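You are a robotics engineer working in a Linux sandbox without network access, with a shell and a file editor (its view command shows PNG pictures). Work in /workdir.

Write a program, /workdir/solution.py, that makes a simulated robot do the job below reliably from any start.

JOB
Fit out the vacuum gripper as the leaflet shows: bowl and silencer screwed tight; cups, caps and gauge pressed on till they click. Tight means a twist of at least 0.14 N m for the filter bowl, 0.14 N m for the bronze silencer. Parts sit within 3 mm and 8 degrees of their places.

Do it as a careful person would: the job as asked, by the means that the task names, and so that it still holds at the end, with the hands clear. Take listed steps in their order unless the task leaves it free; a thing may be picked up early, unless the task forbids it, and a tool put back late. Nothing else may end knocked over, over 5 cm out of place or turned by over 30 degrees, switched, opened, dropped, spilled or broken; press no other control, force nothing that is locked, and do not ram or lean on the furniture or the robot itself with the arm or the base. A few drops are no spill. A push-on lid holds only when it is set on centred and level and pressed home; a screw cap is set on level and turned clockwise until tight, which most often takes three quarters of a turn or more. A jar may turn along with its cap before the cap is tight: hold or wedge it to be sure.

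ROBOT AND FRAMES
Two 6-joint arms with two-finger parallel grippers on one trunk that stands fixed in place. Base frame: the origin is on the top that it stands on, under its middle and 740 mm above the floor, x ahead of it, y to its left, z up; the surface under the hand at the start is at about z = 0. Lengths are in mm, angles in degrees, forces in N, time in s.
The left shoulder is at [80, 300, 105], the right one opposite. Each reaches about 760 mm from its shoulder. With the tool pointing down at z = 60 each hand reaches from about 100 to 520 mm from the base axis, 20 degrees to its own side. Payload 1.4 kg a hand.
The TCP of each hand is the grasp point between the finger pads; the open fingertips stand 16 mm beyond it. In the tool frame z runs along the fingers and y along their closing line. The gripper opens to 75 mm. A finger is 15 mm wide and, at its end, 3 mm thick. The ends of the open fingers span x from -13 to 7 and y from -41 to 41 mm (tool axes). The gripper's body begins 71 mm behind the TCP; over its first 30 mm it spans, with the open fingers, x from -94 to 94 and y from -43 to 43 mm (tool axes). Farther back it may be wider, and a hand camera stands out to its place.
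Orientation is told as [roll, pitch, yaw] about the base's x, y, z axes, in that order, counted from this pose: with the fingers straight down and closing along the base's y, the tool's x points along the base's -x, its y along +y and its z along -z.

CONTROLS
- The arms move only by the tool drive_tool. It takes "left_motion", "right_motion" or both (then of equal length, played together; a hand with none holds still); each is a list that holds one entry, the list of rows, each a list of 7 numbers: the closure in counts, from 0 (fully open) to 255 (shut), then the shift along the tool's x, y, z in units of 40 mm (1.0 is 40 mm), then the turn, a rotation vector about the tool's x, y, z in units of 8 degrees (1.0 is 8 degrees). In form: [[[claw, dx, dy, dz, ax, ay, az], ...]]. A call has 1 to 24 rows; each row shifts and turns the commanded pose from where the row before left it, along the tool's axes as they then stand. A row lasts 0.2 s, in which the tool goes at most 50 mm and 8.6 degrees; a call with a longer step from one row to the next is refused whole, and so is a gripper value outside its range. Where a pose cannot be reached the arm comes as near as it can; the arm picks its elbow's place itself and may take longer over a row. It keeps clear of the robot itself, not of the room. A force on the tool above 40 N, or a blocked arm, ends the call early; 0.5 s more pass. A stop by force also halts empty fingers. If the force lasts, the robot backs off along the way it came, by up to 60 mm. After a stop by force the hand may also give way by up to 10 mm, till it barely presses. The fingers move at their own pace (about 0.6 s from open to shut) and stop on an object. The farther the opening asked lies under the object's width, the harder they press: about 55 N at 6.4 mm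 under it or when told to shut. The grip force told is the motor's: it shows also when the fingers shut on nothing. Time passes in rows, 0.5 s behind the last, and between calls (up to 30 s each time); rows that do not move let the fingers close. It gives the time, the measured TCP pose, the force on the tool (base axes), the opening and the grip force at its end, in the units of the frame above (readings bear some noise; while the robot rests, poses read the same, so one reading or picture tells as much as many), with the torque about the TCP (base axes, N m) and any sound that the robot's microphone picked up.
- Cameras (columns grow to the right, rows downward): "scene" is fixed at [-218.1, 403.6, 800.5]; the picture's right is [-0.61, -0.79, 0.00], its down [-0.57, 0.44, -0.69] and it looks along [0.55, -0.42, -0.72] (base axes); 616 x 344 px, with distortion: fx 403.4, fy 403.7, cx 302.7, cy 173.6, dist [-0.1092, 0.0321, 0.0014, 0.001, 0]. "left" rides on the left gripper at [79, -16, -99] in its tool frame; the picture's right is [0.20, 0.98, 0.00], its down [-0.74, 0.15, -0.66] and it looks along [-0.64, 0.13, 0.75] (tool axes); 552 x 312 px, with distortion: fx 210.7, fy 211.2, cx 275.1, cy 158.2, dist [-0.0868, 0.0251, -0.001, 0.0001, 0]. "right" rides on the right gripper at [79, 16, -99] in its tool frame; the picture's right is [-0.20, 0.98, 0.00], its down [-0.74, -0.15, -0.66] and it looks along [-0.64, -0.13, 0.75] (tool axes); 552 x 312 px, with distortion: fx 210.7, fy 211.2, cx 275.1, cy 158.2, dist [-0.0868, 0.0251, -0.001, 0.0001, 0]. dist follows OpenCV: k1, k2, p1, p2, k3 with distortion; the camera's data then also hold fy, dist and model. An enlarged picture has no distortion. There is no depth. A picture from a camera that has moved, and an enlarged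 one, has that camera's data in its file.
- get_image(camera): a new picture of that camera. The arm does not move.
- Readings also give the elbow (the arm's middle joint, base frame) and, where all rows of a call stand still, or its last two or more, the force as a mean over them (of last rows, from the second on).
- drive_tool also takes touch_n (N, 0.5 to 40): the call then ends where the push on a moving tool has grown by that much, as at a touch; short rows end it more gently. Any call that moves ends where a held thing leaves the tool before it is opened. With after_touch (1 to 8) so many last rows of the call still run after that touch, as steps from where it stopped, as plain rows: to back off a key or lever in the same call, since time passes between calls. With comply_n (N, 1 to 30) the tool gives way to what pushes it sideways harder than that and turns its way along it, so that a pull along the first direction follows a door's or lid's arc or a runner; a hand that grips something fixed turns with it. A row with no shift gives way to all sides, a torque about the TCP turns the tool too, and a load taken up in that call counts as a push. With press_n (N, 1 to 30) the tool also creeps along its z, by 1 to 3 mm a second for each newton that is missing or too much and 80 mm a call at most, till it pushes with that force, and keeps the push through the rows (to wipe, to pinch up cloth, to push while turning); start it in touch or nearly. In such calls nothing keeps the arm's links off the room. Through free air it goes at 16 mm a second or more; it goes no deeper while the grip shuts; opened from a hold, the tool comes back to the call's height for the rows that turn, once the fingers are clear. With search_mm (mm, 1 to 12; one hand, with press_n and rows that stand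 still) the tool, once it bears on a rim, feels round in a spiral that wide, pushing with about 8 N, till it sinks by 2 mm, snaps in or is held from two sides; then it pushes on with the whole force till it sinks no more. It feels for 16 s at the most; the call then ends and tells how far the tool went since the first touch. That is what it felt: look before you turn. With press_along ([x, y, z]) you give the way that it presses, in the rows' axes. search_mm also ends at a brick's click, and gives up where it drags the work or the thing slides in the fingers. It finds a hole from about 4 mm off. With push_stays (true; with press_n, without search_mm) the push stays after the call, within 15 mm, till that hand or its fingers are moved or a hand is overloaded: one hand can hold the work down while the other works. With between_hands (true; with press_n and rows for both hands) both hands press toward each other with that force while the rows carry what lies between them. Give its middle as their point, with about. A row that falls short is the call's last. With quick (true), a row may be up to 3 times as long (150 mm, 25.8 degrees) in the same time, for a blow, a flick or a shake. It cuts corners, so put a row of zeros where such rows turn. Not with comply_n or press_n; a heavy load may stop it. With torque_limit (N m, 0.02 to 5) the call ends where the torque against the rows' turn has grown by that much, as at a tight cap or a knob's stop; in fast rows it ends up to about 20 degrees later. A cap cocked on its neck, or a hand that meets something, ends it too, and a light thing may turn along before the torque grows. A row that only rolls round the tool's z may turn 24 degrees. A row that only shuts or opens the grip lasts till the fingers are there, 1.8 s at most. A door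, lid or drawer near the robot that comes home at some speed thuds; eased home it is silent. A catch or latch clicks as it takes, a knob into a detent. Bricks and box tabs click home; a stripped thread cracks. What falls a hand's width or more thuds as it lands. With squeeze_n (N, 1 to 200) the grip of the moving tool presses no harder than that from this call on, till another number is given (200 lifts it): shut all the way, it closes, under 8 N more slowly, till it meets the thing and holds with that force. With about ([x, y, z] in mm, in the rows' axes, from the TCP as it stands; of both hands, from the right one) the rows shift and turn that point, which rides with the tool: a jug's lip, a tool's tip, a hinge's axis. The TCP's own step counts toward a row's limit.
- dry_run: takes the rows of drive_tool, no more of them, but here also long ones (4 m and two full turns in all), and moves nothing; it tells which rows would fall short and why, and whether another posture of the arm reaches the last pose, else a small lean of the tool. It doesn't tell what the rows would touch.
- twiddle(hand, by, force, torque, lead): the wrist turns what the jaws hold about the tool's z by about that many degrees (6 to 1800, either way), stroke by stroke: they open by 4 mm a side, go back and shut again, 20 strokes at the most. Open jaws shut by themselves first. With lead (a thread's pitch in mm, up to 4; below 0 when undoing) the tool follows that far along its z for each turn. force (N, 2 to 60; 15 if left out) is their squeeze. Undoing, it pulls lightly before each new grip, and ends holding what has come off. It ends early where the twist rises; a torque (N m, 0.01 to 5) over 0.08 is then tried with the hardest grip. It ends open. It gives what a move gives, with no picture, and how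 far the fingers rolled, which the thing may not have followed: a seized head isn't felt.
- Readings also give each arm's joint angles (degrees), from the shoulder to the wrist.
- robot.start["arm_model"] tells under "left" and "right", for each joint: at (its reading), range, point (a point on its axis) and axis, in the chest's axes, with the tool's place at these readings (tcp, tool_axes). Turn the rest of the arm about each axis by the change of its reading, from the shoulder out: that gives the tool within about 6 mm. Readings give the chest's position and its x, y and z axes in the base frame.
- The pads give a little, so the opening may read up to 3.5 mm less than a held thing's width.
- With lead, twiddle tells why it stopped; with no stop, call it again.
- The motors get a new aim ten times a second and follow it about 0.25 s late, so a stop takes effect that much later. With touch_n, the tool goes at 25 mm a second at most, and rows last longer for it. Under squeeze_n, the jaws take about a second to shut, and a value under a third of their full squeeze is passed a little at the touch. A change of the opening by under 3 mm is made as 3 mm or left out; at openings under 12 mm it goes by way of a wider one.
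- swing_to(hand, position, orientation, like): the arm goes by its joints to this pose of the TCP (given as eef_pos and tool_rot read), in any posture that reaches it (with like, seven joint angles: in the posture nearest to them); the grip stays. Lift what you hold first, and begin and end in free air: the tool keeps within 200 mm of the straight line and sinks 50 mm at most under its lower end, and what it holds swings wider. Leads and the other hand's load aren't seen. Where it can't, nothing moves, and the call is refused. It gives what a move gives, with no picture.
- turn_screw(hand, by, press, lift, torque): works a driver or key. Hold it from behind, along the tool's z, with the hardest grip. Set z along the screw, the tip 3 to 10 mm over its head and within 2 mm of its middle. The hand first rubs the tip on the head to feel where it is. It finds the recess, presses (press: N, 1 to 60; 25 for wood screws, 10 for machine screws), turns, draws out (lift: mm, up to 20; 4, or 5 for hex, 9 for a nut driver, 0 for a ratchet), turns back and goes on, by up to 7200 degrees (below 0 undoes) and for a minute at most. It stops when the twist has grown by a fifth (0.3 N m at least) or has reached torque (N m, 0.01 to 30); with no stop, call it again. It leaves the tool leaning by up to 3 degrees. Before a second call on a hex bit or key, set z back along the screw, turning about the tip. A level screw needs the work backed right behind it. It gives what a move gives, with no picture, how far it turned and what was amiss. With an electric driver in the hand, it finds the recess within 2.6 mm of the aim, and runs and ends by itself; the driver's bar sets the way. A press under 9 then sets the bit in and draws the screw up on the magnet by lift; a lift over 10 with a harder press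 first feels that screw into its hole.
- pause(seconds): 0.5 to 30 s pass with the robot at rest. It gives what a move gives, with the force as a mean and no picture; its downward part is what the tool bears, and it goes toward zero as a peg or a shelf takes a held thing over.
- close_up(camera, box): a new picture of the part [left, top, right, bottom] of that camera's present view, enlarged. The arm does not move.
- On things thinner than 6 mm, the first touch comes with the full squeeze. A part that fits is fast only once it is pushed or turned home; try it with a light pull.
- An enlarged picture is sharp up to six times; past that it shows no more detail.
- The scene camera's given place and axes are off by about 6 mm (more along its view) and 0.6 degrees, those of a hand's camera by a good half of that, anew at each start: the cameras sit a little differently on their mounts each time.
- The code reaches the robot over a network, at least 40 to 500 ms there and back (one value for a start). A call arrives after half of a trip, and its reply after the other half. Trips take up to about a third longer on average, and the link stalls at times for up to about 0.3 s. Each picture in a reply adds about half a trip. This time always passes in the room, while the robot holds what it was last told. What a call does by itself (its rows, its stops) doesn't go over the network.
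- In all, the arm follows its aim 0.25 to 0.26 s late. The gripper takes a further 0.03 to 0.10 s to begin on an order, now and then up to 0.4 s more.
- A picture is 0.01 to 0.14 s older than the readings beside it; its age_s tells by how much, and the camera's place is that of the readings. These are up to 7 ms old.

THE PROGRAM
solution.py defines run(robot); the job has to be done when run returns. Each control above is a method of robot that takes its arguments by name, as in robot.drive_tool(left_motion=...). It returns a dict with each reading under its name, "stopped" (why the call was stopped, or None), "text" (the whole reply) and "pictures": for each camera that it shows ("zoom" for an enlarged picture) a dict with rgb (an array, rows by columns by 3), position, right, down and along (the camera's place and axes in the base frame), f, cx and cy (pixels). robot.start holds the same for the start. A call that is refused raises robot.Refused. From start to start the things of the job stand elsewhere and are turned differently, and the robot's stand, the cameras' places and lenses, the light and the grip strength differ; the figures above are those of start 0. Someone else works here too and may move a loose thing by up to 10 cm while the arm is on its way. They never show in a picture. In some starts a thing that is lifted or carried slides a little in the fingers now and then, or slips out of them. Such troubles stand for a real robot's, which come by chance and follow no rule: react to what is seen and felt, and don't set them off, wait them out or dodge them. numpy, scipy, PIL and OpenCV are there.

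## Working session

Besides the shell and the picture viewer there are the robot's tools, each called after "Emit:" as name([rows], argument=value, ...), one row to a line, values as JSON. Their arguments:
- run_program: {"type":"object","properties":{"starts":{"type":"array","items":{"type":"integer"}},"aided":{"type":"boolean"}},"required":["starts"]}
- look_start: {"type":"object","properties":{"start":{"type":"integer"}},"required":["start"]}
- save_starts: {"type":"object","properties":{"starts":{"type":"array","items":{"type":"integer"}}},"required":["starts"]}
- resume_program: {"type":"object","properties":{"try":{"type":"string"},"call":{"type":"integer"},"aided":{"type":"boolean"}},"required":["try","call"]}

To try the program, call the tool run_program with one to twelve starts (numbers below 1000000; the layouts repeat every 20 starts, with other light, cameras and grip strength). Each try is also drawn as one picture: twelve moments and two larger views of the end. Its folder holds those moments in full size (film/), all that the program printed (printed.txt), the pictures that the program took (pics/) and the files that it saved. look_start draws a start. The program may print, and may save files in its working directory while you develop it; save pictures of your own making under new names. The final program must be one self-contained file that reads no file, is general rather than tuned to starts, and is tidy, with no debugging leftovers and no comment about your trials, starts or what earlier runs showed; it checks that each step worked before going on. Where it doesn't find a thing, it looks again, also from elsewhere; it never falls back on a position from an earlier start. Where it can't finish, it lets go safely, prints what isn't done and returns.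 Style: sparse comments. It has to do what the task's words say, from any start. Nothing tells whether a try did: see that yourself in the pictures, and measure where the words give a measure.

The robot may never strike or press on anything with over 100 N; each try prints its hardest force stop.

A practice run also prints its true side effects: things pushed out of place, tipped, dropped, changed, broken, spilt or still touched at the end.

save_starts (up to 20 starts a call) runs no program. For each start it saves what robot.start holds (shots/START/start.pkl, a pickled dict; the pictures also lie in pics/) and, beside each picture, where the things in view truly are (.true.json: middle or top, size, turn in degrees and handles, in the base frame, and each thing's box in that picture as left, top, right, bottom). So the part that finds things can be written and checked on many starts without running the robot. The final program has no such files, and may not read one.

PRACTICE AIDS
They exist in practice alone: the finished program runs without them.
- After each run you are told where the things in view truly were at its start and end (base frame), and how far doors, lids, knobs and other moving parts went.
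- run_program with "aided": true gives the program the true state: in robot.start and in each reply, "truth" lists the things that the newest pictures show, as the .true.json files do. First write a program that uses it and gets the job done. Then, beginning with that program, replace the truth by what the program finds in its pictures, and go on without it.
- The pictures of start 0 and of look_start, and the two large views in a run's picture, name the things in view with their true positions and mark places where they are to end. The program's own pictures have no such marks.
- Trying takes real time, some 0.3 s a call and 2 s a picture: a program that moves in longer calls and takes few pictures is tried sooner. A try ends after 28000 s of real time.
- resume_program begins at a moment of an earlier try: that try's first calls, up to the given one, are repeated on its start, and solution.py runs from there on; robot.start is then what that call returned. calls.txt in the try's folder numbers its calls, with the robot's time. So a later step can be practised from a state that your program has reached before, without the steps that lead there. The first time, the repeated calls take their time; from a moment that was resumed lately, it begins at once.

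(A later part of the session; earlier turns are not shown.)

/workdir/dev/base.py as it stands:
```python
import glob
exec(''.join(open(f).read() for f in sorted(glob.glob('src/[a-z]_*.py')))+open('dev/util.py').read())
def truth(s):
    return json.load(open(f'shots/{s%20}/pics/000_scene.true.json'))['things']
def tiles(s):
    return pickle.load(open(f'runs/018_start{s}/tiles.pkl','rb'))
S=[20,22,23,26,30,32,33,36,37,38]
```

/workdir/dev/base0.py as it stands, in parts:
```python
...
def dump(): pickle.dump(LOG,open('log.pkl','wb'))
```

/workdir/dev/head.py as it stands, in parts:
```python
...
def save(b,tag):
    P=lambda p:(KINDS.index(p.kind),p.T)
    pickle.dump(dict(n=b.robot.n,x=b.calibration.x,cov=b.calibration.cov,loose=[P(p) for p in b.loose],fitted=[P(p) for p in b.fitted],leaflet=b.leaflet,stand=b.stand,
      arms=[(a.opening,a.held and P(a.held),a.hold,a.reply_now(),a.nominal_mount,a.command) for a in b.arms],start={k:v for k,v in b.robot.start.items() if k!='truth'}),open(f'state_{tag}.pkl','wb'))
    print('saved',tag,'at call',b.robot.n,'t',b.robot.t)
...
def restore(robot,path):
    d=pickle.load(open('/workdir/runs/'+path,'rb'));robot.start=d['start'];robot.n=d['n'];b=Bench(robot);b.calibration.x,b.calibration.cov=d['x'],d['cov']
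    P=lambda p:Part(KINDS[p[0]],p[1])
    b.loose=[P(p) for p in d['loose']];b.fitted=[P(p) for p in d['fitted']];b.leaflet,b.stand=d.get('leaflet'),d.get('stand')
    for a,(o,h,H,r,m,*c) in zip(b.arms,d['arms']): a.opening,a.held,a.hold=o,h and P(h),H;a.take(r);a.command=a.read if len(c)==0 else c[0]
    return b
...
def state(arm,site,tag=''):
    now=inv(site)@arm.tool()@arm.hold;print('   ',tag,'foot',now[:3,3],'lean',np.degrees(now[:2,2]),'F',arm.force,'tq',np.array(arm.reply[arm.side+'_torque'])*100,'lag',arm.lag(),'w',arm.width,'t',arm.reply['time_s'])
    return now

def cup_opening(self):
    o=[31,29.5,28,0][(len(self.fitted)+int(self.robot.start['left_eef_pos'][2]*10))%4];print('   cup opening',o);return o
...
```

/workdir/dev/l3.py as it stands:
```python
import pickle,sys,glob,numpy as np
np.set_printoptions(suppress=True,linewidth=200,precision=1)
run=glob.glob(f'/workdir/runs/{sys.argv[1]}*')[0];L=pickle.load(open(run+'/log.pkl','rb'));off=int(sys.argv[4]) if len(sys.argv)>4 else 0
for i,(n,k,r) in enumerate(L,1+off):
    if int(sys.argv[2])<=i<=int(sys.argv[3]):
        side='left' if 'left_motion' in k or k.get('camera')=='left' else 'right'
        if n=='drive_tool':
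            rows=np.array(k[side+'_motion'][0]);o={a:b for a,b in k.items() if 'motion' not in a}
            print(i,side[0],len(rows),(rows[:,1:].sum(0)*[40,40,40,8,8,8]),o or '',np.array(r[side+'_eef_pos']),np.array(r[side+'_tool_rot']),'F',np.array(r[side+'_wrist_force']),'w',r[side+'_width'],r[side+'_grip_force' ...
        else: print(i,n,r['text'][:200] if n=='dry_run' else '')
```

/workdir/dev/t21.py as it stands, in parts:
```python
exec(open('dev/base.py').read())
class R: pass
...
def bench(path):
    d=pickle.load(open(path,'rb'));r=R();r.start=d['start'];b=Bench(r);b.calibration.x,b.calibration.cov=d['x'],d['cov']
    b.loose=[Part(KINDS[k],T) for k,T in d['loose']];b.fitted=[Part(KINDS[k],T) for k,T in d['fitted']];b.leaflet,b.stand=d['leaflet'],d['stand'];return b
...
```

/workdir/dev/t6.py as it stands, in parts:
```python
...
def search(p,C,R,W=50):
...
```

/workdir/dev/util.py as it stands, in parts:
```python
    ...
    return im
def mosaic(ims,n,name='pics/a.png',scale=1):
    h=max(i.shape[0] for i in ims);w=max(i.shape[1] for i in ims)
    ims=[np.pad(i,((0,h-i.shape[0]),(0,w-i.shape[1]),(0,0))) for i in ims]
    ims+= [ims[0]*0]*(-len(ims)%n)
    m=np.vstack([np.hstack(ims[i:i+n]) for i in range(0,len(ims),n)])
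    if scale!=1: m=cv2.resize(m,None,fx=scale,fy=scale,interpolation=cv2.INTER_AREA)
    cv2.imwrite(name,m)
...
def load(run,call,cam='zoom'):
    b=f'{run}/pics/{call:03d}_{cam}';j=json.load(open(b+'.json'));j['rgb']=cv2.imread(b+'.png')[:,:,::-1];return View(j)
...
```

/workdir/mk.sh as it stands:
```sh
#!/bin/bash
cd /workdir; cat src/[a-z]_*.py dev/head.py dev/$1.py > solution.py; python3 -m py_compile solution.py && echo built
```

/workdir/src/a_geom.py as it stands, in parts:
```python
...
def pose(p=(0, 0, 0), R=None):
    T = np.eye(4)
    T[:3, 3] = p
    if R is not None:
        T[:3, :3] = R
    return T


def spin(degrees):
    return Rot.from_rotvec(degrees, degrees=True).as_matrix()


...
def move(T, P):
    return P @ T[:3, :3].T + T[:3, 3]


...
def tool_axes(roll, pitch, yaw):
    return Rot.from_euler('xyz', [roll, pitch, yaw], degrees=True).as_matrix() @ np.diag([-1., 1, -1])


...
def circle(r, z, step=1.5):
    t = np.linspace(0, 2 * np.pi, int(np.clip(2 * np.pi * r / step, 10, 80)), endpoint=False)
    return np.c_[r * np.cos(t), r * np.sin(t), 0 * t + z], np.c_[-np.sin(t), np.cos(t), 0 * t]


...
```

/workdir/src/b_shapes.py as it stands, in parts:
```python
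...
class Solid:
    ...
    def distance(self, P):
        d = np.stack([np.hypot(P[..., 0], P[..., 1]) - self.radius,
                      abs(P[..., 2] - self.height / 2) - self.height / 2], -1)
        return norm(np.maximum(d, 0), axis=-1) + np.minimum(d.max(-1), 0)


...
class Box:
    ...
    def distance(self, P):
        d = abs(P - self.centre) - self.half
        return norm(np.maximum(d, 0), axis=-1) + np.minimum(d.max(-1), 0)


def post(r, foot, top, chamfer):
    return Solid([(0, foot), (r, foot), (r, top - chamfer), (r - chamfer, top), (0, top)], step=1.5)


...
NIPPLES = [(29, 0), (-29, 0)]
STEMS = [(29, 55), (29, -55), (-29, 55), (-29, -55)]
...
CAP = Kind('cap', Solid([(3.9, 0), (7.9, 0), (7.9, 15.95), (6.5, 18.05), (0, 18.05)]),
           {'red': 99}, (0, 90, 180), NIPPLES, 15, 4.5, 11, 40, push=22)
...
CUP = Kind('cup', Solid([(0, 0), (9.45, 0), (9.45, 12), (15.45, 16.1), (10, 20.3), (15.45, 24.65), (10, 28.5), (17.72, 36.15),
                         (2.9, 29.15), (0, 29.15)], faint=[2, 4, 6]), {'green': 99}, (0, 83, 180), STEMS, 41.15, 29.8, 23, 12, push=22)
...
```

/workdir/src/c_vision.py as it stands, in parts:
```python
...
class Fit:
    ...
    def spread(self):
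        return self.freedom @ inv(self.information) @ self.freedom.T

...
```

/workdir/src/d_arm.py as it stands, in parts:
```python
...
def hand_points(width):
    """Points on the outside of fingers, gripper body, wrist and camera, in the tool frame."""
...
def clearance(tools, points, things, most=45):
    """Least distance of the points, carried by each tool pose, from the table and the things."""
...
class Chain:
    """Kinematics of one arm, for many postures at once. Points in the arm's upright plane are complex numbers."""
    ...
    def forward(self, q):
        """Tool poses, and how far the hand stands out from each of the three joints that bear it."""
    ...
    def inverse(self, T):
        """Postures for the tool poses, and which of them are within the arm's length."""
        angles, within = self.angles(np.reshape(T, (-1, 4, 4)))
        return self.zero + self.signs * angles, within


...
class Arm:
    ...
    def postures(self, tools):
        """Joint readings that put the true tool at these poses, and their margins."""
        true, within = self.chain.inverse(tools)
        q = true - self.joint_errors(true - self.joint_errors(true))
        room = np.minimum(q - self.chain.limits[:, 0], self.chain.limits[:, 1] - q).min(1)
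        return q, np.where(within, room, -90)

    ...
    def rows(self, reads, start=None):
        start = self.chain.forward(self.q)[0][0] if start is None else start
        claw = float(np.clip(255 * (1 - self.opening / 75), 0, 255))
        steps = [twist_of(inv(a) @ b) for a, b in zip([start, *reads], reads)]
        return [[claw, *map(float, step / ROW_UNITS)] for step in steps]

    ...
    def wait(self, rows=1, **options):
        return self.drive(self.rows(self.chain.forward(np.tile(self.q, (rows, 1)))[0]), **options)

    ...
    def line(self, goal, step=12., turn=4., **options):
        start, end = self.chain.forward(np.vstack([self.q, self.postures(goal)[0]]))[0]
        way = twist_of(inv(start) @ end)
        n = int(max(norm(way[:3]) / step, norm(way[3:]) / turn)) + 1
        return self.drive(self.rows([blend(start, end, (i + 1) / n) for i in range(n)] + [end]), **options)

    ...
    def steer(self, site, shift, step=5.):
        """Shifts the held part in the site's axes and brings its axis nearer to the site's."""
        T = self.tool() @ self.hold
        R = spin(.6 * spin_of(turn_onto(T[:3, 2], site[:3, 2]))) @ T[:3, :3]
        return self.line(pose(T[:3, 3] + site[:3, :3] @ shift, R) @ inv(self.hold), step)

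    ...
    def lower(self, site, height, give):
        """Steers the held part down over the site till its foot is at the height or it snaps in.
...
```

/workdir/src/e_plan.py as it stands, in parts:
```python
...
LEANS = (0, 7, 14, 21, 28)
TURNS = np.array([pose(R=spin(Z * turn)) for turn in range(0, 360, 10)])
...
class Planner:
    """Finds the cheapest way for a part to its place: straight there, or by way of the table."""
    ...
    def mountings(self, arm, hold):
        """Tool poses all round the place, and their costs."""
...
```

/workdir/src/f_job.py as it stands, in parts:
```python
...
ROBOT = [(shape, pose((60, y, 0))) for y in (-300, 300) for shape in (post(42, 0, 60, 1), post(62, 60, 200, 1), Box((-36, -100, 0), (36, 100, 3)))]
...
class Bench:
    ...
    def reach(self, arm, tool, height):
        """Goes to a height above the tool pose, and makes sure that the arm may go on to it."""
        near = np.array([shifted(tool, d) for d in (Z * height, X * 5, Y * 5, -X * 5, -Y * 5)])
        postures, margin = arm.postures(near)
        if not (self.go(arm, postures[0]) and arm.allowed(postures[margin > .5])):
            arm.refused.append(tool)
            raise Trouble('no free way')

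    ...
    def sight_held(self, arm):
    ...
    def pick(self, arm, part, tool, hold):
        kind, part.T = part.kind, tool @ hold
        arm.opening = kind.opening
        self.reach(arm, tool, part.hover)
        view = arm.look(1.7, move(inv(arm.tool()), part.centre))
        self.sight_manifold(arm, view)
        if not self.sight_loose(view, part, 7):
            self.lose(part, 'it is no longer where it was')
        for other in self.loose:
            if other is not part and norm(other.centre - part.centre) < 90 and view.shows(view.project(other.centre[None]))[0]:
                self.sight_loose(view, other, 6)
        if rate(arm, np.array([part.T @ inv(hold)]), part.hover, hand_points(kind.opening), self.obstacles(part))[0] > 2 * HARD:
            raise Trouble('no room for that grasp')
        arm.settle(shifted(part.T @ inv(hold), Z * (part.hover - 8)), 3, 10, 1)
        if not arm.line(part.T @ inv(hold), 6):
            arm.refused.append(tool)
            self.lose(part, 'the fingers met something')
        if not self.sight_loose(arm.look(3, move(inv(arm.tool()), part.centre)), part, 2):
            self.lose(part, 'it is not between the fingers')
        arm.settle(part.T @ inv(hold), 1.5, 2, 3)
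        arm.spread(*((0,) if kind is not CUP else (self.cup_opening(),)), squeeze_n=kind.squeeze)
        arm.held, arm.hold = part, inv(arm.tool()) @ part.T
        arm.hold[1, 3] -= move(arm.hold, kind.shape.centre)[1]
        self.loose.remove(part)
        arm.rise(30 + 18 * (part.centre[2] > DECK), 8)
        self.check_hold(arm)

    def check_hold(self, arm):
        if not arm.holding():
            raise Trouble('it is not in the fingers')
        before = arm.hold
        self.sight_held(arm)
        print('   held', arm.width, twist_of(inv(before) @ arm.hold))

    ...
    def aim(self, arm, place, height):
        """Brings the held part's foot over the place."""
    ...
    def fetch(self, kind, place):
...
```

```bash
cd /workdir; cat > dev/t31.py <<'E'
exec(open('dev/t21.py').read().split("if __name__")[0])
b=bench('runs/021_start72/state_1.pkl')
for p in b.loose: print(p.kind.name,p.centre)
print([ (t['name'],t['centre'][:2]) for t in truth(72)])
p=[p for p in b.loose if p.kind is CAP][0];pl=Planner(b,p,np.array(NIPPLES[1]))
for arm in b.arms:
  for lean in LEANS+(-7,-14,-21,-28,35,42):
    hold=CAP.hold(lean);tools=p.T@TURNS@inv(hold)
    q,m=arm.postures(tools);q2,m2=arm.postures(pose(Z*p.hover)@tools);m=np.minimum(m,m2)
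    room=clearance(tools,pl.open,pl.things);roomR=clearance(tools,pl.open,ROBOT)
    ok=(m>1)&(abs(tools[:,2,1])<.2)
    print(arm.side,lean,[(int(i*10),int(m[i]),int(room[i]),int(roomR[i])) for i in np.flatnonzero(ok)])
print(b.arms[1].chain.limits)
E
python3 dev/t31.py; grep -h "fall short" runs/021_*/calls.txt | head -5; python3 - <<'E'
import pickle,glob
n=0
for f in glob.glob('/workdir/runs/02[01]_*/log.pkl'):
    for name,k,r in pickle.load(open(f,'rb')):
        if name=='dry_run' and 'short' in r['text']:
            n+=1
            if n<14: print(r['text'][:420]);print(list(r.keys()))
print(n)
E
```

```text
cup [280.99 196.1   18.07]
sleeve [349.59 253.76  12.75]
cup [182.95  28.87  18.07]
sleeve [324.36 115.2   12.75]
cup [245.01  76.02  18.07]
cup [536.63 139.04  18.07]
filter element [ 441.47 -507.63   13.  ]
silencer [ 510.65 -432.74   15.7 ]
gauge [ 407.7  -350.55   38.  ]
cap [ 144.21 -346.34    9.02]
sleeve [ 516.75 -164.14   12.75]
filter bowl [ 503.69 -288.61   22.05]
sleeve [265.31   8.05  12.75]
cartridge [235.46 -41.41  21.5 ]
[('spacer sleeve', [514.0, -161.0]), ('spacer sleeve', [260.0, 10.0]), ('spacer sleeve', [344.0, 252.0]), ('spacer sleeve', [320.0, 114.0]), ('filter element', [441.0, -502.0]), ('ejector cartridge', [231.0, -39.0]), ('suction cup', [532.0, 141.0]), ('suction cup', [181.0, 28.0]), ('suction cup', [241.0, 75.0]), ('suction cup', [276.0, 195.0]), ('blanking cap', [255.0, -208.0]), ('filter bowl', [501.0, -285.0]), ('bronze silencer', [509.0, -427.0]), ('vacuum gauge', [405.0, -346.0]), ('parts stand', [398.0, -322.0]), ('gripper leaflet', [675.0, -158.0])]
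left 0 []
left 7 []
left 14 []
left 21 []
left 28 []
left -7 []
left -14 []
left -21 []
left -28 []
left 35 []
left 42 []
right 0 [(0, 21, -45, -45), (10, 20, -31, -31), (20, 19, -19, -19), (30, 19, -9, -9), (40, 18, -13, -13), (50, 17, -15, -15), (60, 15, -14, -14), (70, 14, -15, -15), (80, 12, -19, -19), (90, 11, -26, -26), (100, 9, -35, -35), (110, 2, -47, -47), (190, 2, -49, -49), (200, 9, -37, -37), (210, 10, -28, -28), (220, 12, -21, -21), (230, 14, -16, -16), (240, 15, -14, -14), (250, 16, -15, -15), (260, 18, -14, -14), (270, 18, -10, -10), (280, 19, -16, -16), (290, 20, -28, -28), (300, 20, -42, -42), (310, 21, -56, -56), (320, 21, -48, -48), (330, 21, -56, -56), (340, 21, -46, -46), (350, 21, -57, -57)]
right 7 [(0, 21, -45, -45), (10, 21, -31, -31), (20, 20, -19, -19), (30, 19, -18, -18), (40, 17, -18, -18), (50, 16, -16, -16), (60, 14, -14, -14), (70, 13, -15, -15), (80, 11, -19, -19), (90, 9, -26, -26), (210, 9, -28, -28), (220, 10, -21, -21), (230, 12, -16, -16), (240, 14, -14, -14), (250, 15, -15, -15), (260, 17, -18, -18), (270, 18, -18, -18), (280, 19, -16, -16), (290, 20, -28, -28), (300, 21, -42, -42), (310, 22, -54, -54), (320, 22, -49, -49), (330, 22, -58, -58), (340, 22, -46, -46), (350, 22, -54, -54)]
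right 14 [(0, 19, -45, -45), (10, 20, -30, -30), (20, 19, -23, -23), (30, 18, -24, -24), (40, 16, -20, -20), (50, 14, -16, -16), (60, 12, -14, -14), (70, 10, -15, -15), (80, 7, -19, -19), (220, 7, -21, -21), (230, 10, -16, -16), (240, 12, -14, -14), (250, 14, -15, -15), (260, 15, -19, -19), (270, 17, -23, -23), (280, 19, -24, -24), (290, 20, -27, -27), (300, 19, -42, -42), (310, 19, -54, -54), (320, 19, -50, -50), (330, 19, -59, -59), (340, 19, -47, -47), (350, 19, -57, -57)]
right 21 [(0, 17, -43, -43), (10, 18, -31, -31), (20, 17, -31, -31), (30, 15, -27, -27), (40, 13, -21, -21), (50, 11, -16, -16), (60, 9, -14, -14), (70, 4, -15, -15), (230, 4, -16, -16), (240, 9, -14, -14), (250, 11, -15, -15), (260, 13, -19, -19), (270, 15, -25, -25), (280, 17, -31, -31), (290, 18, -30, -30), (300, 17, -39, -39), (310, 17, -55, -55), (320, 17, -50, -50), (330, 16, -58, -58), (340, 16, -47, -47), (350, 17, -58, -58)]
right 28 [(0, 15, -45, -45), (10, 16, -39, -39), (20, 14, -36, -36), (30, 12, -27, -27), (40, 10, -21, -21), (50, 8, -16, -16), (250, 8, -15, -15), (260, 9, -19, -19), (270, 11, -26, -26), (280, 13, -34, -34), (290, 16, -39, -39), (300, 16, -42, -42), (310, 15, -54, -54), (320, 14, -46, -46), (330, 14, -53, -53), (340, 14, -44, -44), (350, 15, -54, -54)]
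right -7 [(0, 19, -45, -45), (10, 19, -31, -31), (20, 19, -19, -19), (30, 18, -9, -9), (40, 18, -8, -8), (50, 17, -12, -12), (60, 16, -14, -14), (70, 15, -15, -15), (80, 13, -19, -19), (90, 12, -26, -26), (100, 10, -35, -35), (110, 8, -46, -46), (120, 5, -59, -59), (180, 5, -56, -56), (190, 7, -50, -50), (200, 9, -38, -38), (210, 11, -28, -28), (220, 13, -21, -21), (230, 14, -16, -16), (240, 16, -14, -14), (250, 17, -13, -13), (260, 18, -9, -9), (270, 18, -7, -7), (280, 19, -16, -16), (290, 19, -28, -28), (300, 19, -41, -41), (310, 19, -56, -56), (320, 20, -47, -47), (330, 20, -51, -51), (340, 20, -44, -44), (350, 19, -56, -56)]
right -14 [(0, 18, -40, -40), (10, 18, -31, -31), (20, 18, -19, -19), (30, 18, -9, -9), (40, 17, -3, -3), (50, 17, -9, -9), (60, 16, -13, -13), (70, 15, -15, -15), (80, 14, -19, -19), (90, 12, -26, -26), (100, 10, -35, -35), (110, 7, -47, -47), (120, 4, -60, -60), (130, 1, -55, -55), (170, 1, -59, -59), (180, 4, -59, -59), (190, 7, -50, -50), (200, 9, -38, -38), (210, 12, -28, -28), (220, 14, -21, -21), (230, 15, -16, -16), (240, 16, -14, -14), (250, 17, -10, -10), (260, 17, -4, -4), (270, 18, -7, -7), (280, 18, -17, -17), (290, 18, -28, -28), (300, 18, -38, -38), (310, 18, -41, -41), (320, 18, -35, -35), (330, 18, -35, -35), (340, 18, -32, -32), (350, 18, -40, -40)]
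right -21 [(0, 16, -26, -26), (10, 16, -24, -24), (20, 16, -18, -18), (30, 16, -9, -9), (40, 17, -2, -2), (50, 17, -5, -5), (60, 16, -11, -11), (70, 16, -15, -15), (80, 15, -19, -19), (90, 13, -26, -26), (100, 11, -35, -35), (110, 7, -47, -47), (120, 4, -60, -60), (180, 3, -58, -58), (190, 7, -49, -49), (200, 10, -38, -38), (210, 12, -28, -28), (220, 14, -21, -21), (230, 15, -16, -16), (240, 16, -13, -13), (250, 16, -7, -7), (260, 17, -1, -1), (270, 16, -7, -7), (280, 16, -16, -16), (290, 16, -23, -23), (300, 16, -26, -26), (310, 16, -24, -24), (320, 16, -18, -18), (330, 15, -18, -18), (340, 16, -17, -17), (350, 16, -23, -23)]
right -28 [(0, 14, -9, -9), (10, 14, -11, -11), (20, 15, -10, -10), (30, 15, -7, -7), (40, 16, -2, -2), (50, 16, 0, 0), (60, 16, -8, -8), (70, 16, -15, -15), (80, 15, -19, -19), (90, 14, -26, -26), (100, 12, -35, -35), (110, 9, -47, -47), (120, 4, -54, -54), (180, 3, -52, -52), (190, 8, -50, -50), (200, 11, -38, -38), (210, 13, -28, -28), (220, 15, -21, -21), (230, 16, -16, -16), (240, 16, -10, -10), (250, 16, -2, -2), (260, 16, -1, -1), (270, 15, -6, -6), (280, 15, -10, -10), (290, 14, -11, -11), (300, 14, -10, -10), (310, 13, -6, -6), (320, 13, -1, -1), (330, 13, 0, 0), (340, 13, 0, 0), (350, 13, -5, -5)]
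right 35 [(0, 12, -44, -44), (10, 10, -47, -47), (20, 8, -37, -37), (30, 6, -28, -28), (40, 3, -21, -21), (260, 3, -19, -19), (270, 6, -26, -26), (280, 7, -34, -34), (290, 9, -45, -45), (300, 11, -46, -46), (310, 14, -54, -54), (320, 9, -50, -50), (330, 5, -60, -60), (340, 7, -47, -47), (350, 14, -56, -56)]
right 42 [(0, 2, -53, -53), (10, 2, -49, -49), (20, 2, -37, -37), (280, 2, -35, -35), (290, 2, -46, -46), (300, 2, -55, -55), (310, 2, -46, -46), (320, 6, -45, -45), (340, 5, -45, -45), (350, 3, -47, -47)]
[[-148.  173.]
 [ -88.  118.]
 [   2.  175.]
 [ -88.   88.]
 [   2.  178.]
 [-118.  118.]]
left hand would fall short: row 2, 3, 4 (row 2: the arm would meet the robot's body; short by 28.0 mm and 0.0 degrees; no clear posture reaches the last pose from here; it does with the tool turned by [-9.0, 10.0, 5.0] degrees about the base axes)
['stopped', 'text', 'left hand would fall short']
left hand would fall short: row 4 (row 4: the arm would meet the robot's body; short by 5.0 mm and 0.0 degrees; another posture of the arm reaches the last pose)
['stopped', 'text', 'left hand would fall short']
right hand would fall short: row 3, 4 (row 3: the arm would meet the other arm; short by 7.0 mm and 0.0 degrees; no clear posture reaches the last pose from here; it does with the tool turned by [2.0, 14.0, 4.0] degrees about the base axes)
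['stopped', 'text', 'right hand would fall short']
right hand would fall short: row 2, 3, 4 (row 2: the arm would meet the robot's body; short by 38.0 mm and 0.0 degrees; no clear posture reaches the last pose from here; it does with the tool turned by [-15.0, 3.0, 1.0] degrees about the base axes)
['stopped', 'text', 'right hand would fall short']
right hand would fall short: row 2, 4, 5 (row 2: the arm would meet the robot's body; short by 37.0 mm and 0.0 degrees; no clear posture reaches the last pose from here)
['stopped', 'text', 'right hand would fall short']
5
```

```bash
cd /workdir; python3 dev/l3.py 021_start62 1030 1040 | cut -c1-250; python3 dev/l3.py 021_start65 930 940 | cut -c1-250; python3 - <<'E'
import json,numpy as np
# distance of the layouts' parts from the arm bases
for s in range(20):
    T=json.load(open(f'/workdir/shots/{s}/pics/000_scene.true.json'))['things']
    out=[]
    for t in T:
        c=np.array(t['centre'][:2]);d=min(np.linalg.norm(c-[60,y]) for y in(300,-300))
        if d<150 or np.linalg.norm(c)<130: out.append((t['name'][:12],c.astype(int).tolist(),int(d)))
    print(s,out)
E
```

```text
1030 l 7 [-43.3   2.5 -13.3  -0.   -0.    0. ]  [420.6  -8.8 163.2] [ 10.6 -72.5 -53.4] F [-0.3  0.6 -1. ] w 28.7 3.8  
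1031 r 1 [ 0. -0.  0.  0.  0. -0.]  [ 275.3 -506.8  220.4] [  0.3 -24.6 -44.3] F [ 0.2  0.3 -0.2] w 12.2 0.1  
1032 dry_run every row is in reach
1033 l 15 [119.7 276.9  20.  -68.2  11.1 -32.1]  [432.6 267.4  53. ] [  6.4 -62.8  25.8] F [ 1.2 -1.3  1.1] w 28.7 3.6  
1034 dry_run every row is in reach
1035 close_up 
1036 l 4 [10.7  1.9  4.2 -0.5 -8.  -0.3]  [434.5 255.   62.5] [ 13.9 -70.4  14.3] F [-12.5  -1.7  28. ] w 28.7 3.4  
1037 l 5 [ 3.4 13.8  5.2 -3.8  0.2 -3.2]  [431.3 262.   59.7] [  9.8 -70.7  20.4] F [-18.8  -2.5  30.6] w 28.7 3.1  
1038 l 4 [ 3.   6.2  4.5 -2.1  0.1 -1.1]  [431.7 262.3  62.8] [  9.1 -70.4  21. ] F [-2.6  0.3  3. ] w 28.7 3.1 stopped in row 4 (left hand): the force on the tool passed its limit at 44 N (the readings are from after the stop); the commanded pose is
1039 l 4 [21.7 14.6 10.6 -0.  -0.  -0. ]  [434.3 255.5  62.4] [  4.  -71.9  21.5] F [-14.5  -5.8  30. ] w 28.7 3.2  
1040 l 1 [0. 0. 0. 0. 0. 0.] {'squeeze_n': 200} [434.1 255.3  62.2] [  4.  -72.   21.5] F [-14.7  -4.4  29.7] w 47.7 0.0  
930 r 1 [ 0.  0. -0.  0. -0. -0.]  [ 277.3 -511.7  221.2] [ -0.3 -25.  -43.5] F [0.6 0.7 0.2] w 31.0 0.0  
931 dry_run every row is in reach
932 l 14 [ 138.1 -234.2    4.8   63.9   13.6   26. ]  [187.1 -55.3  40.2] [  -6.8  -59.5 -104.5] F [ 0.5 -0.5  0.3] w 29.4 3.7  
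933 dry_run every row is in reach
934 close_up 
935 l 4 [11.6 -1.8  6.3  1.3 -8.2  0. ]  [195.7 -54.9  47.6] [-16.1 -66.9 -93.1] F [ 1.   8.7 24.4] w 29.4 3.6  
936 l 4 [  3.1 -10.    5.1   2.5   0.1   3.4]  [190.1 -53.8  47.5] [-11.5 -67.2 -98.8] F [ 1.8 12.3 30.1] w 29.4 3.7  
937 l 3 [ 2.8 -4.4  4.1  1.8 -0.2  1.2]  [188.5 -53.2  44.3] [-12.3 -66.9 -98.6] F [ 1.6 15.3 32.9] w 29.4 3.4  
938 l 3 [ 2.8 -2.7  4.2  1.2 -0.5  1.4]  [189.6 -53.   46.6] [-13.6 -66.5 -96.5] F [-1.6  1.3  3. ] w 29.4 3.9 stopped in row 3 (left hand): the force on the tool passed its limit at 46 N (the readings are from after the stop); the commanded pose is 
939 l 4 [ 20.9 -11.2  11.7   0.   -0.    0. ]  [196.1 -54.2  47.7] [-10.  -67.3 -96.6] F [ 3.9 11.7 26.9] w 29.4 3.8  
940 l 1 [-0.  0.  0.  0. -0.  0.] {'squeeze_n': 200} [196.  -54.1  47.7] [ -9.6 -67.3 -96.9] F [ 3.3 11.3 25.5] w 47.5 0.0  
0 [('suction cup', [66, 100], 200)]
1 [('spacer sleev', [182, 367], 139)]
2 []
3 []
4 []
5 [('spacer sleev', [165, 193], 149), ('filter eleme', [128, -200], 120)]
6 [('filter eleme', [130, -421], 139)]
7 []
8 []
9 []
10 []
11 [('suction cup', [177, 231], 135), ('filter bowl', [136, -214], 114)]
12 []
13 [('suction cup', [161, 199], 142)]
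14 [('suction cup', [155, 245], 109), ('bronze silen', [206, -300], 146)]
15 []
16 [('suction cup', [105, 72], 232), ('blanking cap', [175, -327], 118)]
17 []
18 []
19 [('suction cup', [119, 182], 131)]
```

```bash
cd /workdir; cat > dev/x13.py <<'E'
def main(robot):
    import re
    b=Bench(robot);arm=b.arms[1];ch=arm.chain;rng=np.random.default_rng(0);out=[]
    arm.opening=36;arm.wait(4)
    while len(out)<500:
        h=np.radians(rng.uniform(-50,20));d=rng.uniform(60,130);u=np.array([np.cos(h),np.sin(h),0])
        R=tool_axes(0,-rng.uniform(-35,35),rng.uniform(-180,180));z=rng.uniform(20,70)
        tools=np.array([pose(ch.base+u*r+Z*z,R) for r in np.linspace(d+140,d-20,21)])
        q,within=ch.inverse(tools);m=np.minimum(q-ch.limits[:,0],ch.limits[:,1]-q).min(1)
        n=int(np.cumprod((m>1)&within).sum())
        if n<12: continue
        qs=np.vstack([np.linspace(arm.q,q[0],4)[1:3],q[:n]])
        try: r=robot.dry_run(right_motion=[arm.rows(ch.forward(qs)[0])])
        except robot.Refused as e: print(e);continue
        out.append((qs,r['text']))
    pickle.dump((out,robot.start['arm_model']),open('probe.pkl','wb'))
E
./mk.sh x13
```

```text
built
```

Emit:
run_program(starts=[72])

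```text
start 72: the program ran to its end; ended at 110 s after 501 calls; force stops 0; side effects: none; picture: runs/022_start72/film.png
truly, at the start (base frame, mm): spacer sleeve middle [514.0, -161.0, 13.0], turned -135.0 degrees; spacer sleeve middle [260.0, 10.0, 13.0], turned 177.0 degrees; spacer sleeve middle [344.0, 252.0, 13.0], turned -127.0 degrees; spacer sleeve middle [320.0, 114.0, 13.0], turned 25.0 degrees; filter element middle [441.0, -502.0, 13.0], turned 174.0 degrees; ejector cartridge middle [231.0, -39.0, 22.0], turned -153.0 degrees; suction cup middle [532.0, 141.0, 18.0], turned 93.0 degrees; suction cup middle [181.0, 28.0, 18.0], turned -94.0 degrees; suction cup middle [241.0, 75.0, 18.0], turned -23.0 degrees; suction cup middle [276.0, 195.0, 18.0], turned -55.0 degrees; filter bowl middle [501.0, -285.0, 22.0], turned -30.0 degrees; bronze silencer middle [509.0, -427.0, 16.0], turned -103.0 degrees; vacuum gauge middle [405.0, -346.0, 38.0], turned -74.0 degrees; parts stand middle [398.0, -322.0, 17.0], turned -74.0 degrees; gripper leaflet middle [675.0, -158.0, 133.0], turned -90.0 degrees
truly, at the end (base frame, mm): spacer sleeve middle [514.0, -161.0, 13.0], turned -135.0 degrees; spacer sleeve middle [260.0, 10.0, 13.0], turned 177.0 degrees; spacer sleeve middle [344.0, 252.0, 13.0], turned -127.0 degrees; spacer sleeve middle [320.0, 114.0, 13.0], turned 25.0 degrees; filter element middle [441.0, -502.0, 13.0], turned 174.0 degrees; ejector cartridge middle [231.0, -39.0, 22.0], turned -153.0 degrees; suction cup middle [532.0, 141.0, 18.0], turned 93.0 degrees; suction cup middle [181.0, 28.0, 18.0], turned -94.0 degrees; suction cup middle [241.0, 75.0, 18.0], turned -23.0 degrees; suction cup middle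 [276.0, 195.0, 18.0], turned -55.0 degrees; filter bowl middle [501.0, -285.0, 22.0], turned -30.0 degrees; bronze silencer middle [509.0, -427.0, 16.0], turned -103.0 degrees; vacuum gauge middle [405.0, -346.0, 38.0], turned -74.0 degrees; parts stand middle [398.0, -322.0, 17.0], turned -74.0 degrees; gripper leaflet middle [675.0, -158.0, 133.0], turned -90.0 degrees
done calls 501 t 1.7 cpu 7
```

```bash
cd /workdir; cat > dev/t32.py <<'E'
exec(open('dev/base.py').read())
import re
out,model=pickle.load(open('runs/022_start72/probe.pkl','rb'));ch=Chain(model['right'],np.array([0,0,105.]))
from collections import Counter
print(Counter(re.sub(r'[\d.]+','N',t.split('(')[1].split(';')[0]) if '(' in t else t for _,t in out))
print([t[:150] for _,t in out[:6]])
free=[];hit=[]
for qs,t in out:
    T=ch.forward(qs)[0]
    m=re.search(r'row (\d+): the arm would meet the robot',t)
    if 'short' not in t: free.append((qs[-1],T[-1]))
    elif m and int(m[1])>4:
        k=int(m[1])-1;free.append((qs[k-1],T[k-1]));hit.append((qs[k],T[k]))
print(len(free),len(hit))
pts=hand_points(36)
def local(L):
    return np.array([ (move(T,pts)-ch.base)@spin(Z*ch.signs[0]*(q[0]-ch.zero[0])) for q,T in L])
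F,H=local(free),local(hit)
im=np.full((700,1400,3),255,np.uint8)
for P in F.reshape(-1,3):
    r=np.hypot(P[0],P[1])
    if r<170 and P[2]<340: cv2.circle(im,(int(r*2+10),int(690-P[2]*2)),1,(0,150,0),-1)
    if 70<P[2]<140: cv2.circle(im,(int(650+P[0]*1.5),int(350-P[1]*1.5)),1,(0,150,0),-1)
    if 150<P[2]<220: cv2.circle(im,(int(1100+P[0]*1.5),int(350-P[1]*1.5)),1,(150,0,0),-1)
for r in (42,62,100): cv2.line(im,(r*2+10,0),(r*2+10,700),(0,0,255),1);cv2.circle(im,(650,350),int(r*1.5),(0,0,255));cv2.circle(im,(1100,350),int(r*1.5),(0,0,255))
for z in (60,100,140,200): cv2.line(im,(0,690-2*z),(350,690-2*z),(200,200,255),1)
cv2.imwrite('pics/a.png',im)
pickle.dump((free,hit),open('dev/probe2.pkl','wb'))
for name,things in (('now',ROBOT),):
    cf=clearance(np.array([T for q,T in free]),pts,things);chh=clearance(np.array([T for q,T in hit]),pts,things)
    print(np.percentile(cf,[0,5,25,50,75,95,100]),np.percentile(chh,[0,5,25,50,75,95,100]))
E
python3 dev/t32.py
```

```text
Counter({"row N: the arm would meet the robot's body": 448, 'every row is in reach': 52})
["right hand would fall short: row 11, 12, 13, 14, 15, 16, 17, 18, 19, 20, 21, 22, 23 (row 11: the arm would meet the robot's body; short by 4.0 mm and ", 'every row is in reach', "right hand would fall short: row 16, 17, 18, 19, 20, 21, 22, 23 (row 16: the arm would meet the robot's body; short by 10.0 mm and 0.0 degrees; no cle", 'every row is in reach', "right hand would fall short: row 20, 21, 22, 23 (row 20: the arm would meet the robot's body; short by 9.0 mm and 0.0 degrees; no clear posture reache", "right hand would fall short: row 18, 19, 20, 21, 22, 23 (row 18: the arm would meet the robot's body; short by 5.0 mm and 0.0 degrees; no clear postur"]
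498 446
[-49.78 -36.33 -10.75  -2.85   1.9    9.88  22.81] [-52.41 -39.09 -17.12  -9.82  -5.45   2.24  15.34]
```

View /workdir/pics/a.png

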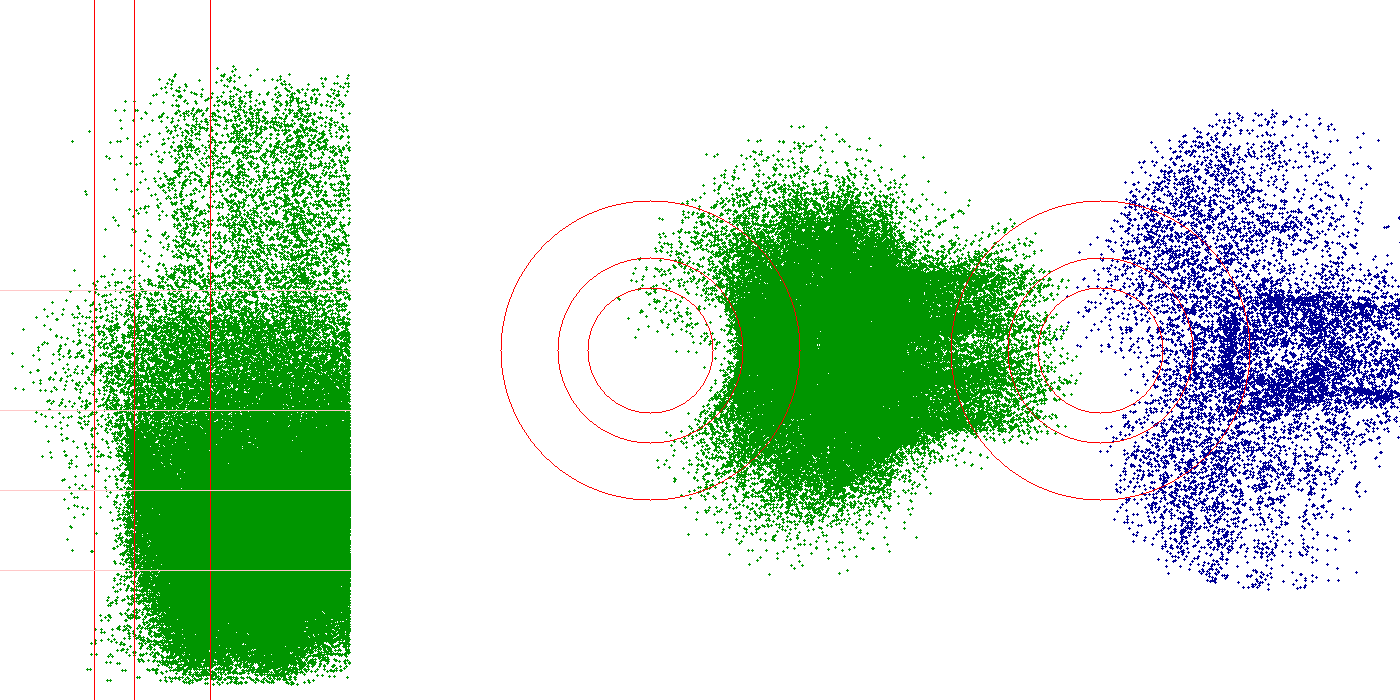

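```bash
cd /workdir; cat > dev/t33.py <<'E'
exec(open('dev/base.py').read())
from collections import Counter
free,hit=pickle.load(open('dev/probe2.pkl','rb'));pts=hand_points(36)
def cl(L,shape,pts):
    return np.array([shape.distance(move(T,pts)-[60,-300,0]) for q,T in L])
sh=post(62,60,200,1)
D=cl(free,sh,pts);print(Counter(tuple(pts[d.argmin()].round()) for d in D if d.min()<-12).most_common(12))
D=cl(hit,sh,pts);print(Counter(tuple(pts[d.argmin()].round()) for d in D if d.min()>0).most_common(12))
for name,keep in (('all',pts[:,0]<999),('nocam',pts[:,0]<20),('halfcam',(pts[:,0]<20)|(pts[:,1]>=0))):
  for r,lo,hi in ((55,60,200),(55,0,200),(55,60,150),(55,40,300),(55,60,300)):
    f=cl(free,post(r,lo,hi,1),pts[keep]).min(1);h=cl(hit,post(r,lo,hi,1),pts[keep]).min(1)
    print(name,r,lo,hi,np.percentile(f,[0,5,25,50,75,95]),np.percentile(h,[5,25,50,75,95,100]))
E
python3 dev/t33.py
```

```text
[((np.float64(87.0), np.float64(-30.0), np.float64(-89.0)), 30), ((np.float64(101.0), np.float64(-30.0), np.float64(-106.0)), 27), ((np.float64(70.0), np.float64(-30.0), np.float64(-104.0)), 16), ((np.float64(87.0), np.float64(30.0), np.float64(-89.0)), 10), ((np.float64(55.0), np.float64(-30.0), np.float64(-108.0)), 7), ((np.float64(101.0), np.float64(30.0), np.float64(-106.0)), 6), ((np.float64(84.0), np.float64(-30.0), np.float64(-122.0)), 5), ((np.float64(101.0), np.float64(0.0), np.float64(-106.0)), 5), ((np.float64(70.0), np.float64(30.0), np.float64(-104.0)), 2), ((np.float64(-84.0), np.float64(49.0), np.float64(-65.0)), 1), ((np.float64(87.0), np.float64(0.0), np.float64(-89.0)), 1), ((np.float64(10.0), np.float64(-48.0), np.float64(-90.0)), 1)]
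[((np.float64(7.0), np.float64(-49.0), np.float64(-50.0)), 5), ((np.float64(101.0), np.float64(0.0), np.float64(-106.0)), 4), ((np.float64(101.0), np.float64(30.0), np.float64(-106.0)), 3), ((np.float64(-32.0), np.float64(-49.0), np.float64(-50.0)), 3), ((np.float64(-6.0), np.float64(-49.0), np.float64(-65.0)), 2), ((np.float64(-45.0), np.float64(-49.0), np.float64(-65.0)), 1), ((np.float64(-6.0), np.float64(49.0), np.float64(-65.0)), 1), ((np.float64(-6.0), np.float64(-49.0), np.float64(-50.0)), 1), ((np.float64(-45.0), np.float64(49.0), np.float64(-65.0)), 1), ((np.float64(-45.0), np.float64(-49.0), np.float64(-50.0)), 1), ((np.float64(-97.0), np.float64(49.0), np.float64(-50.0)), 1), ((np.float64(-19.0), np.float64(49.0), np.float64(-65.0)), 1)]
all 55 60 200 [-49.27 -29.54  -3.89   4.12   8.9   17.3 ] [-32.13 -10.44  -2.89   1.54   9.24  39.73]
all 55 0 200 [-49.27 -29.54  -3.89   4.12   8.9   17.3 ] [-32.13 -10.44  -2.89   1.54   9.24  39.73]
all 55 60 150 [-33.98 -16.73   1.84   6.83  11.26  21.64] [-18.25  -4.62  -0.03   4.39  15.89  39.73]
all 55 40 300 [-53.51 -31.63  -4.1    4.12   8.9   17.3 ] [-36.77 -10.56  -2.93   1.54   9.24  39.73]
all 55 60 300 [-53.51 -31.63  -4.1    4.12   8.9   17.3 ] [-36.77 -10.56  -2.93   1.54   9.24  39.73]
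nocam 55 60 200 [-14.48  -1.55   5.31  10.63  26.66  86.05] [-9.13 -1.83  2.75 21.91 80.67 95.16]
nocam 55 0 200 [-14.48  -1.55   5.31  10.63  26.66  86.05] [-9.13 -1.83  2.75 21.91 80.67 95.16]
nocam 55 60 150 [-14.48  -1.49   5.31  10.63  26.82  89.8 ] [ -8.09  -1.81   2.75  21.94  82.89 101.33]
nocam 55 40 300 [-23.62  -1.76   5.14  10.37  26.19  76.55] [-9.39 -2.09  2.64 21.83 70.   95.16]
nocam 55 60 300 [-23.62  -1.76   5.14  10.37  26.19  76.55] [-9.39 -2.09  2.64 21.83 70.   95.16]
halfcam 55 60 200 [-25.65 -11.51  -0.41   5.53   9.75  18.3 ] [-17.99  -7.57  -1.57   1.83   9.24  39.73]
halfcam 55 0 200 [-25.65 -11.51  -0.41   5.53   9.75  18.3 ] [-17.99  -7.57  -1.57   1.83   9.24  39.73]
halfcam 55 60 150 [-15.73  -5.07   3.07   7.6   11.9   22.2 ] [-9.4  -3.91  0.23  4.54 16.02 39.73]
halfcam 55 40 300 [-31.24 -14.11  -0.94   5.53   9.75  18.3 ] [-20.72  -7.69  -1.66   1.83   9.24  39.73]
halfcam 55 60 300 [-31.24 -14.11  -0.94   5.53   9.75  18.3 ] [-20.72  -7.69  -1.66   1.83   9.24  39.73]
```

```bash
cd /workdir; python3 - <<'E'
import re
p='src/f_job.py';s=open(p).read()
s=s.replace("arm.spread(*((0,) if kind is not CUP else (self.cup_opening(),)), squeeze_n=kind.squeeze)","arm.spread(0, squeeze_n=kind.squeeze)")
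open(p,'w').write(s)
p='dev/head.py';s=open(p).read()
s=s[:s.index('def cup_opening')]
open(p,'w').write(s)
E
cat > dev/x14.py <<'E'
def main(robot):
    b=restore(robot,'021_start67/state_12.pkl');place=np.array(STEMS[1]);kind=CUP
    arm=b.fetch(CUP,place)
    cost, tools = Planner(b, arm.held, place).mountings(arm, arm.hold)
    b.reach(arm, tools[cost.argmin()], kind.clear - kind.seat + 12)
    arm.snapped=False;b.check_hold(arm)
    site=b.aim(arm,place,kind.entry+3.5);state(arm,site,'aimed')
    print(arm.lower(site,kind.entry-5,8));state(arm,site,'lowered');save(b,'w');pickle.dump(site,open('site.pkl','wb'))
    b.sight_held(arm)
    arm.spread(0,squeeze_n=1);state(arm,site,'soft')
    arm.wait(5);state(arm,site,'soft');b.sight_held(arm);state(arm,site,'seen')
    for k in range(3):
        arm.steer(site,-Z*3);state(arm,site,'down')
    b.sight_held(arm);state(arm,site,'seen')
E
./mk.sh x14
```

```text
built
```

Emit:
resume_program(try="021_start67", call=742)

```text
start 67: the program ran to its end; ended at 1050 s after 37 calls; force stops 0; side effects: head cup is still touched; picture: runs/023_start67/film.png
truly, at the start (base frame, mm): spacer sleeve middle [288.0, -116.0, 13.0], turned 127.0 degrees; spacer sleeve middle [491.0, 145.0, 13.0], turned 138.0 degrees; spacer sleeve middle [200.0, 4.0, 13.0], turned -5.0 degrees; spacer sleeve middle [515.0, 28.0, 13.0], turned -67.0 degrees; filter element middle [511.0, -58.0, 13.0], turned -18.0 degrees; ejector cartridge middle [487.0, -249.0, 22.0], turned -62.0 degrees; suction cup middle [464.0, 216.0, 18.0], turned 6.0 degrees; suction cup middle [290.0, 279.0, 18.0], turned 12.0 degrees; suction cup middle [191.0, 75.0, 18.0], turned 103.0 degrees; suction cup middle [336.0, 184.0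, 18.0], turned 47.0 degrees; blanking cap middle [201.0, -247.0, 9.0], turned 151.0 degrees; blanking cap middle [196.0, -83.0, 9.0], turned -137.0 degrees; filter bowl middle [349.0, -190.0, 22.0], turned -127.0 degrees; bronze silencer middle [437.0, -351.0, 16.0], turned -3.0 degrees; vacuum gauge middle [518.0, -173.0, 38.0], turned -65.0 degrees; parts stand middle [508.0, -151.0, 17.0], turned -65.0 degrees
truly, at the end (base frame, mm): spacer sleeve middle [414.0, -55.0, 63.0], turned 147.0 degrees; spacer sleeve middle [356.0, 55.0, 63.0], turned 127.0 degrees; spacer sleeve middle [356.0, -55.0, 63.0], turned -74.0 degrees; suction cup middle [414.0, -56.0, 104.0], turned -35.0 degrees; suction cup middle [336.0, 184.0, 18.0], turned 47.0 degrees; blanking cap middle [356.0, 0.0, 59.0], turned -131.0 degrees; bronze silencer middle [413.0, -115.0, 69.0], turned -102.0 degrees; vacuum gauge middle [355.0, -115.0, 61.0], turned -85.0 degrees; parts stand middle [508.0, -151.0, 17.0], turned -65.0 degrees; gripper leaflet middle [664.0, 0.0, 133.0], turned -90.0 degrees
done calls 779 t 1049.5 cpu 9
```

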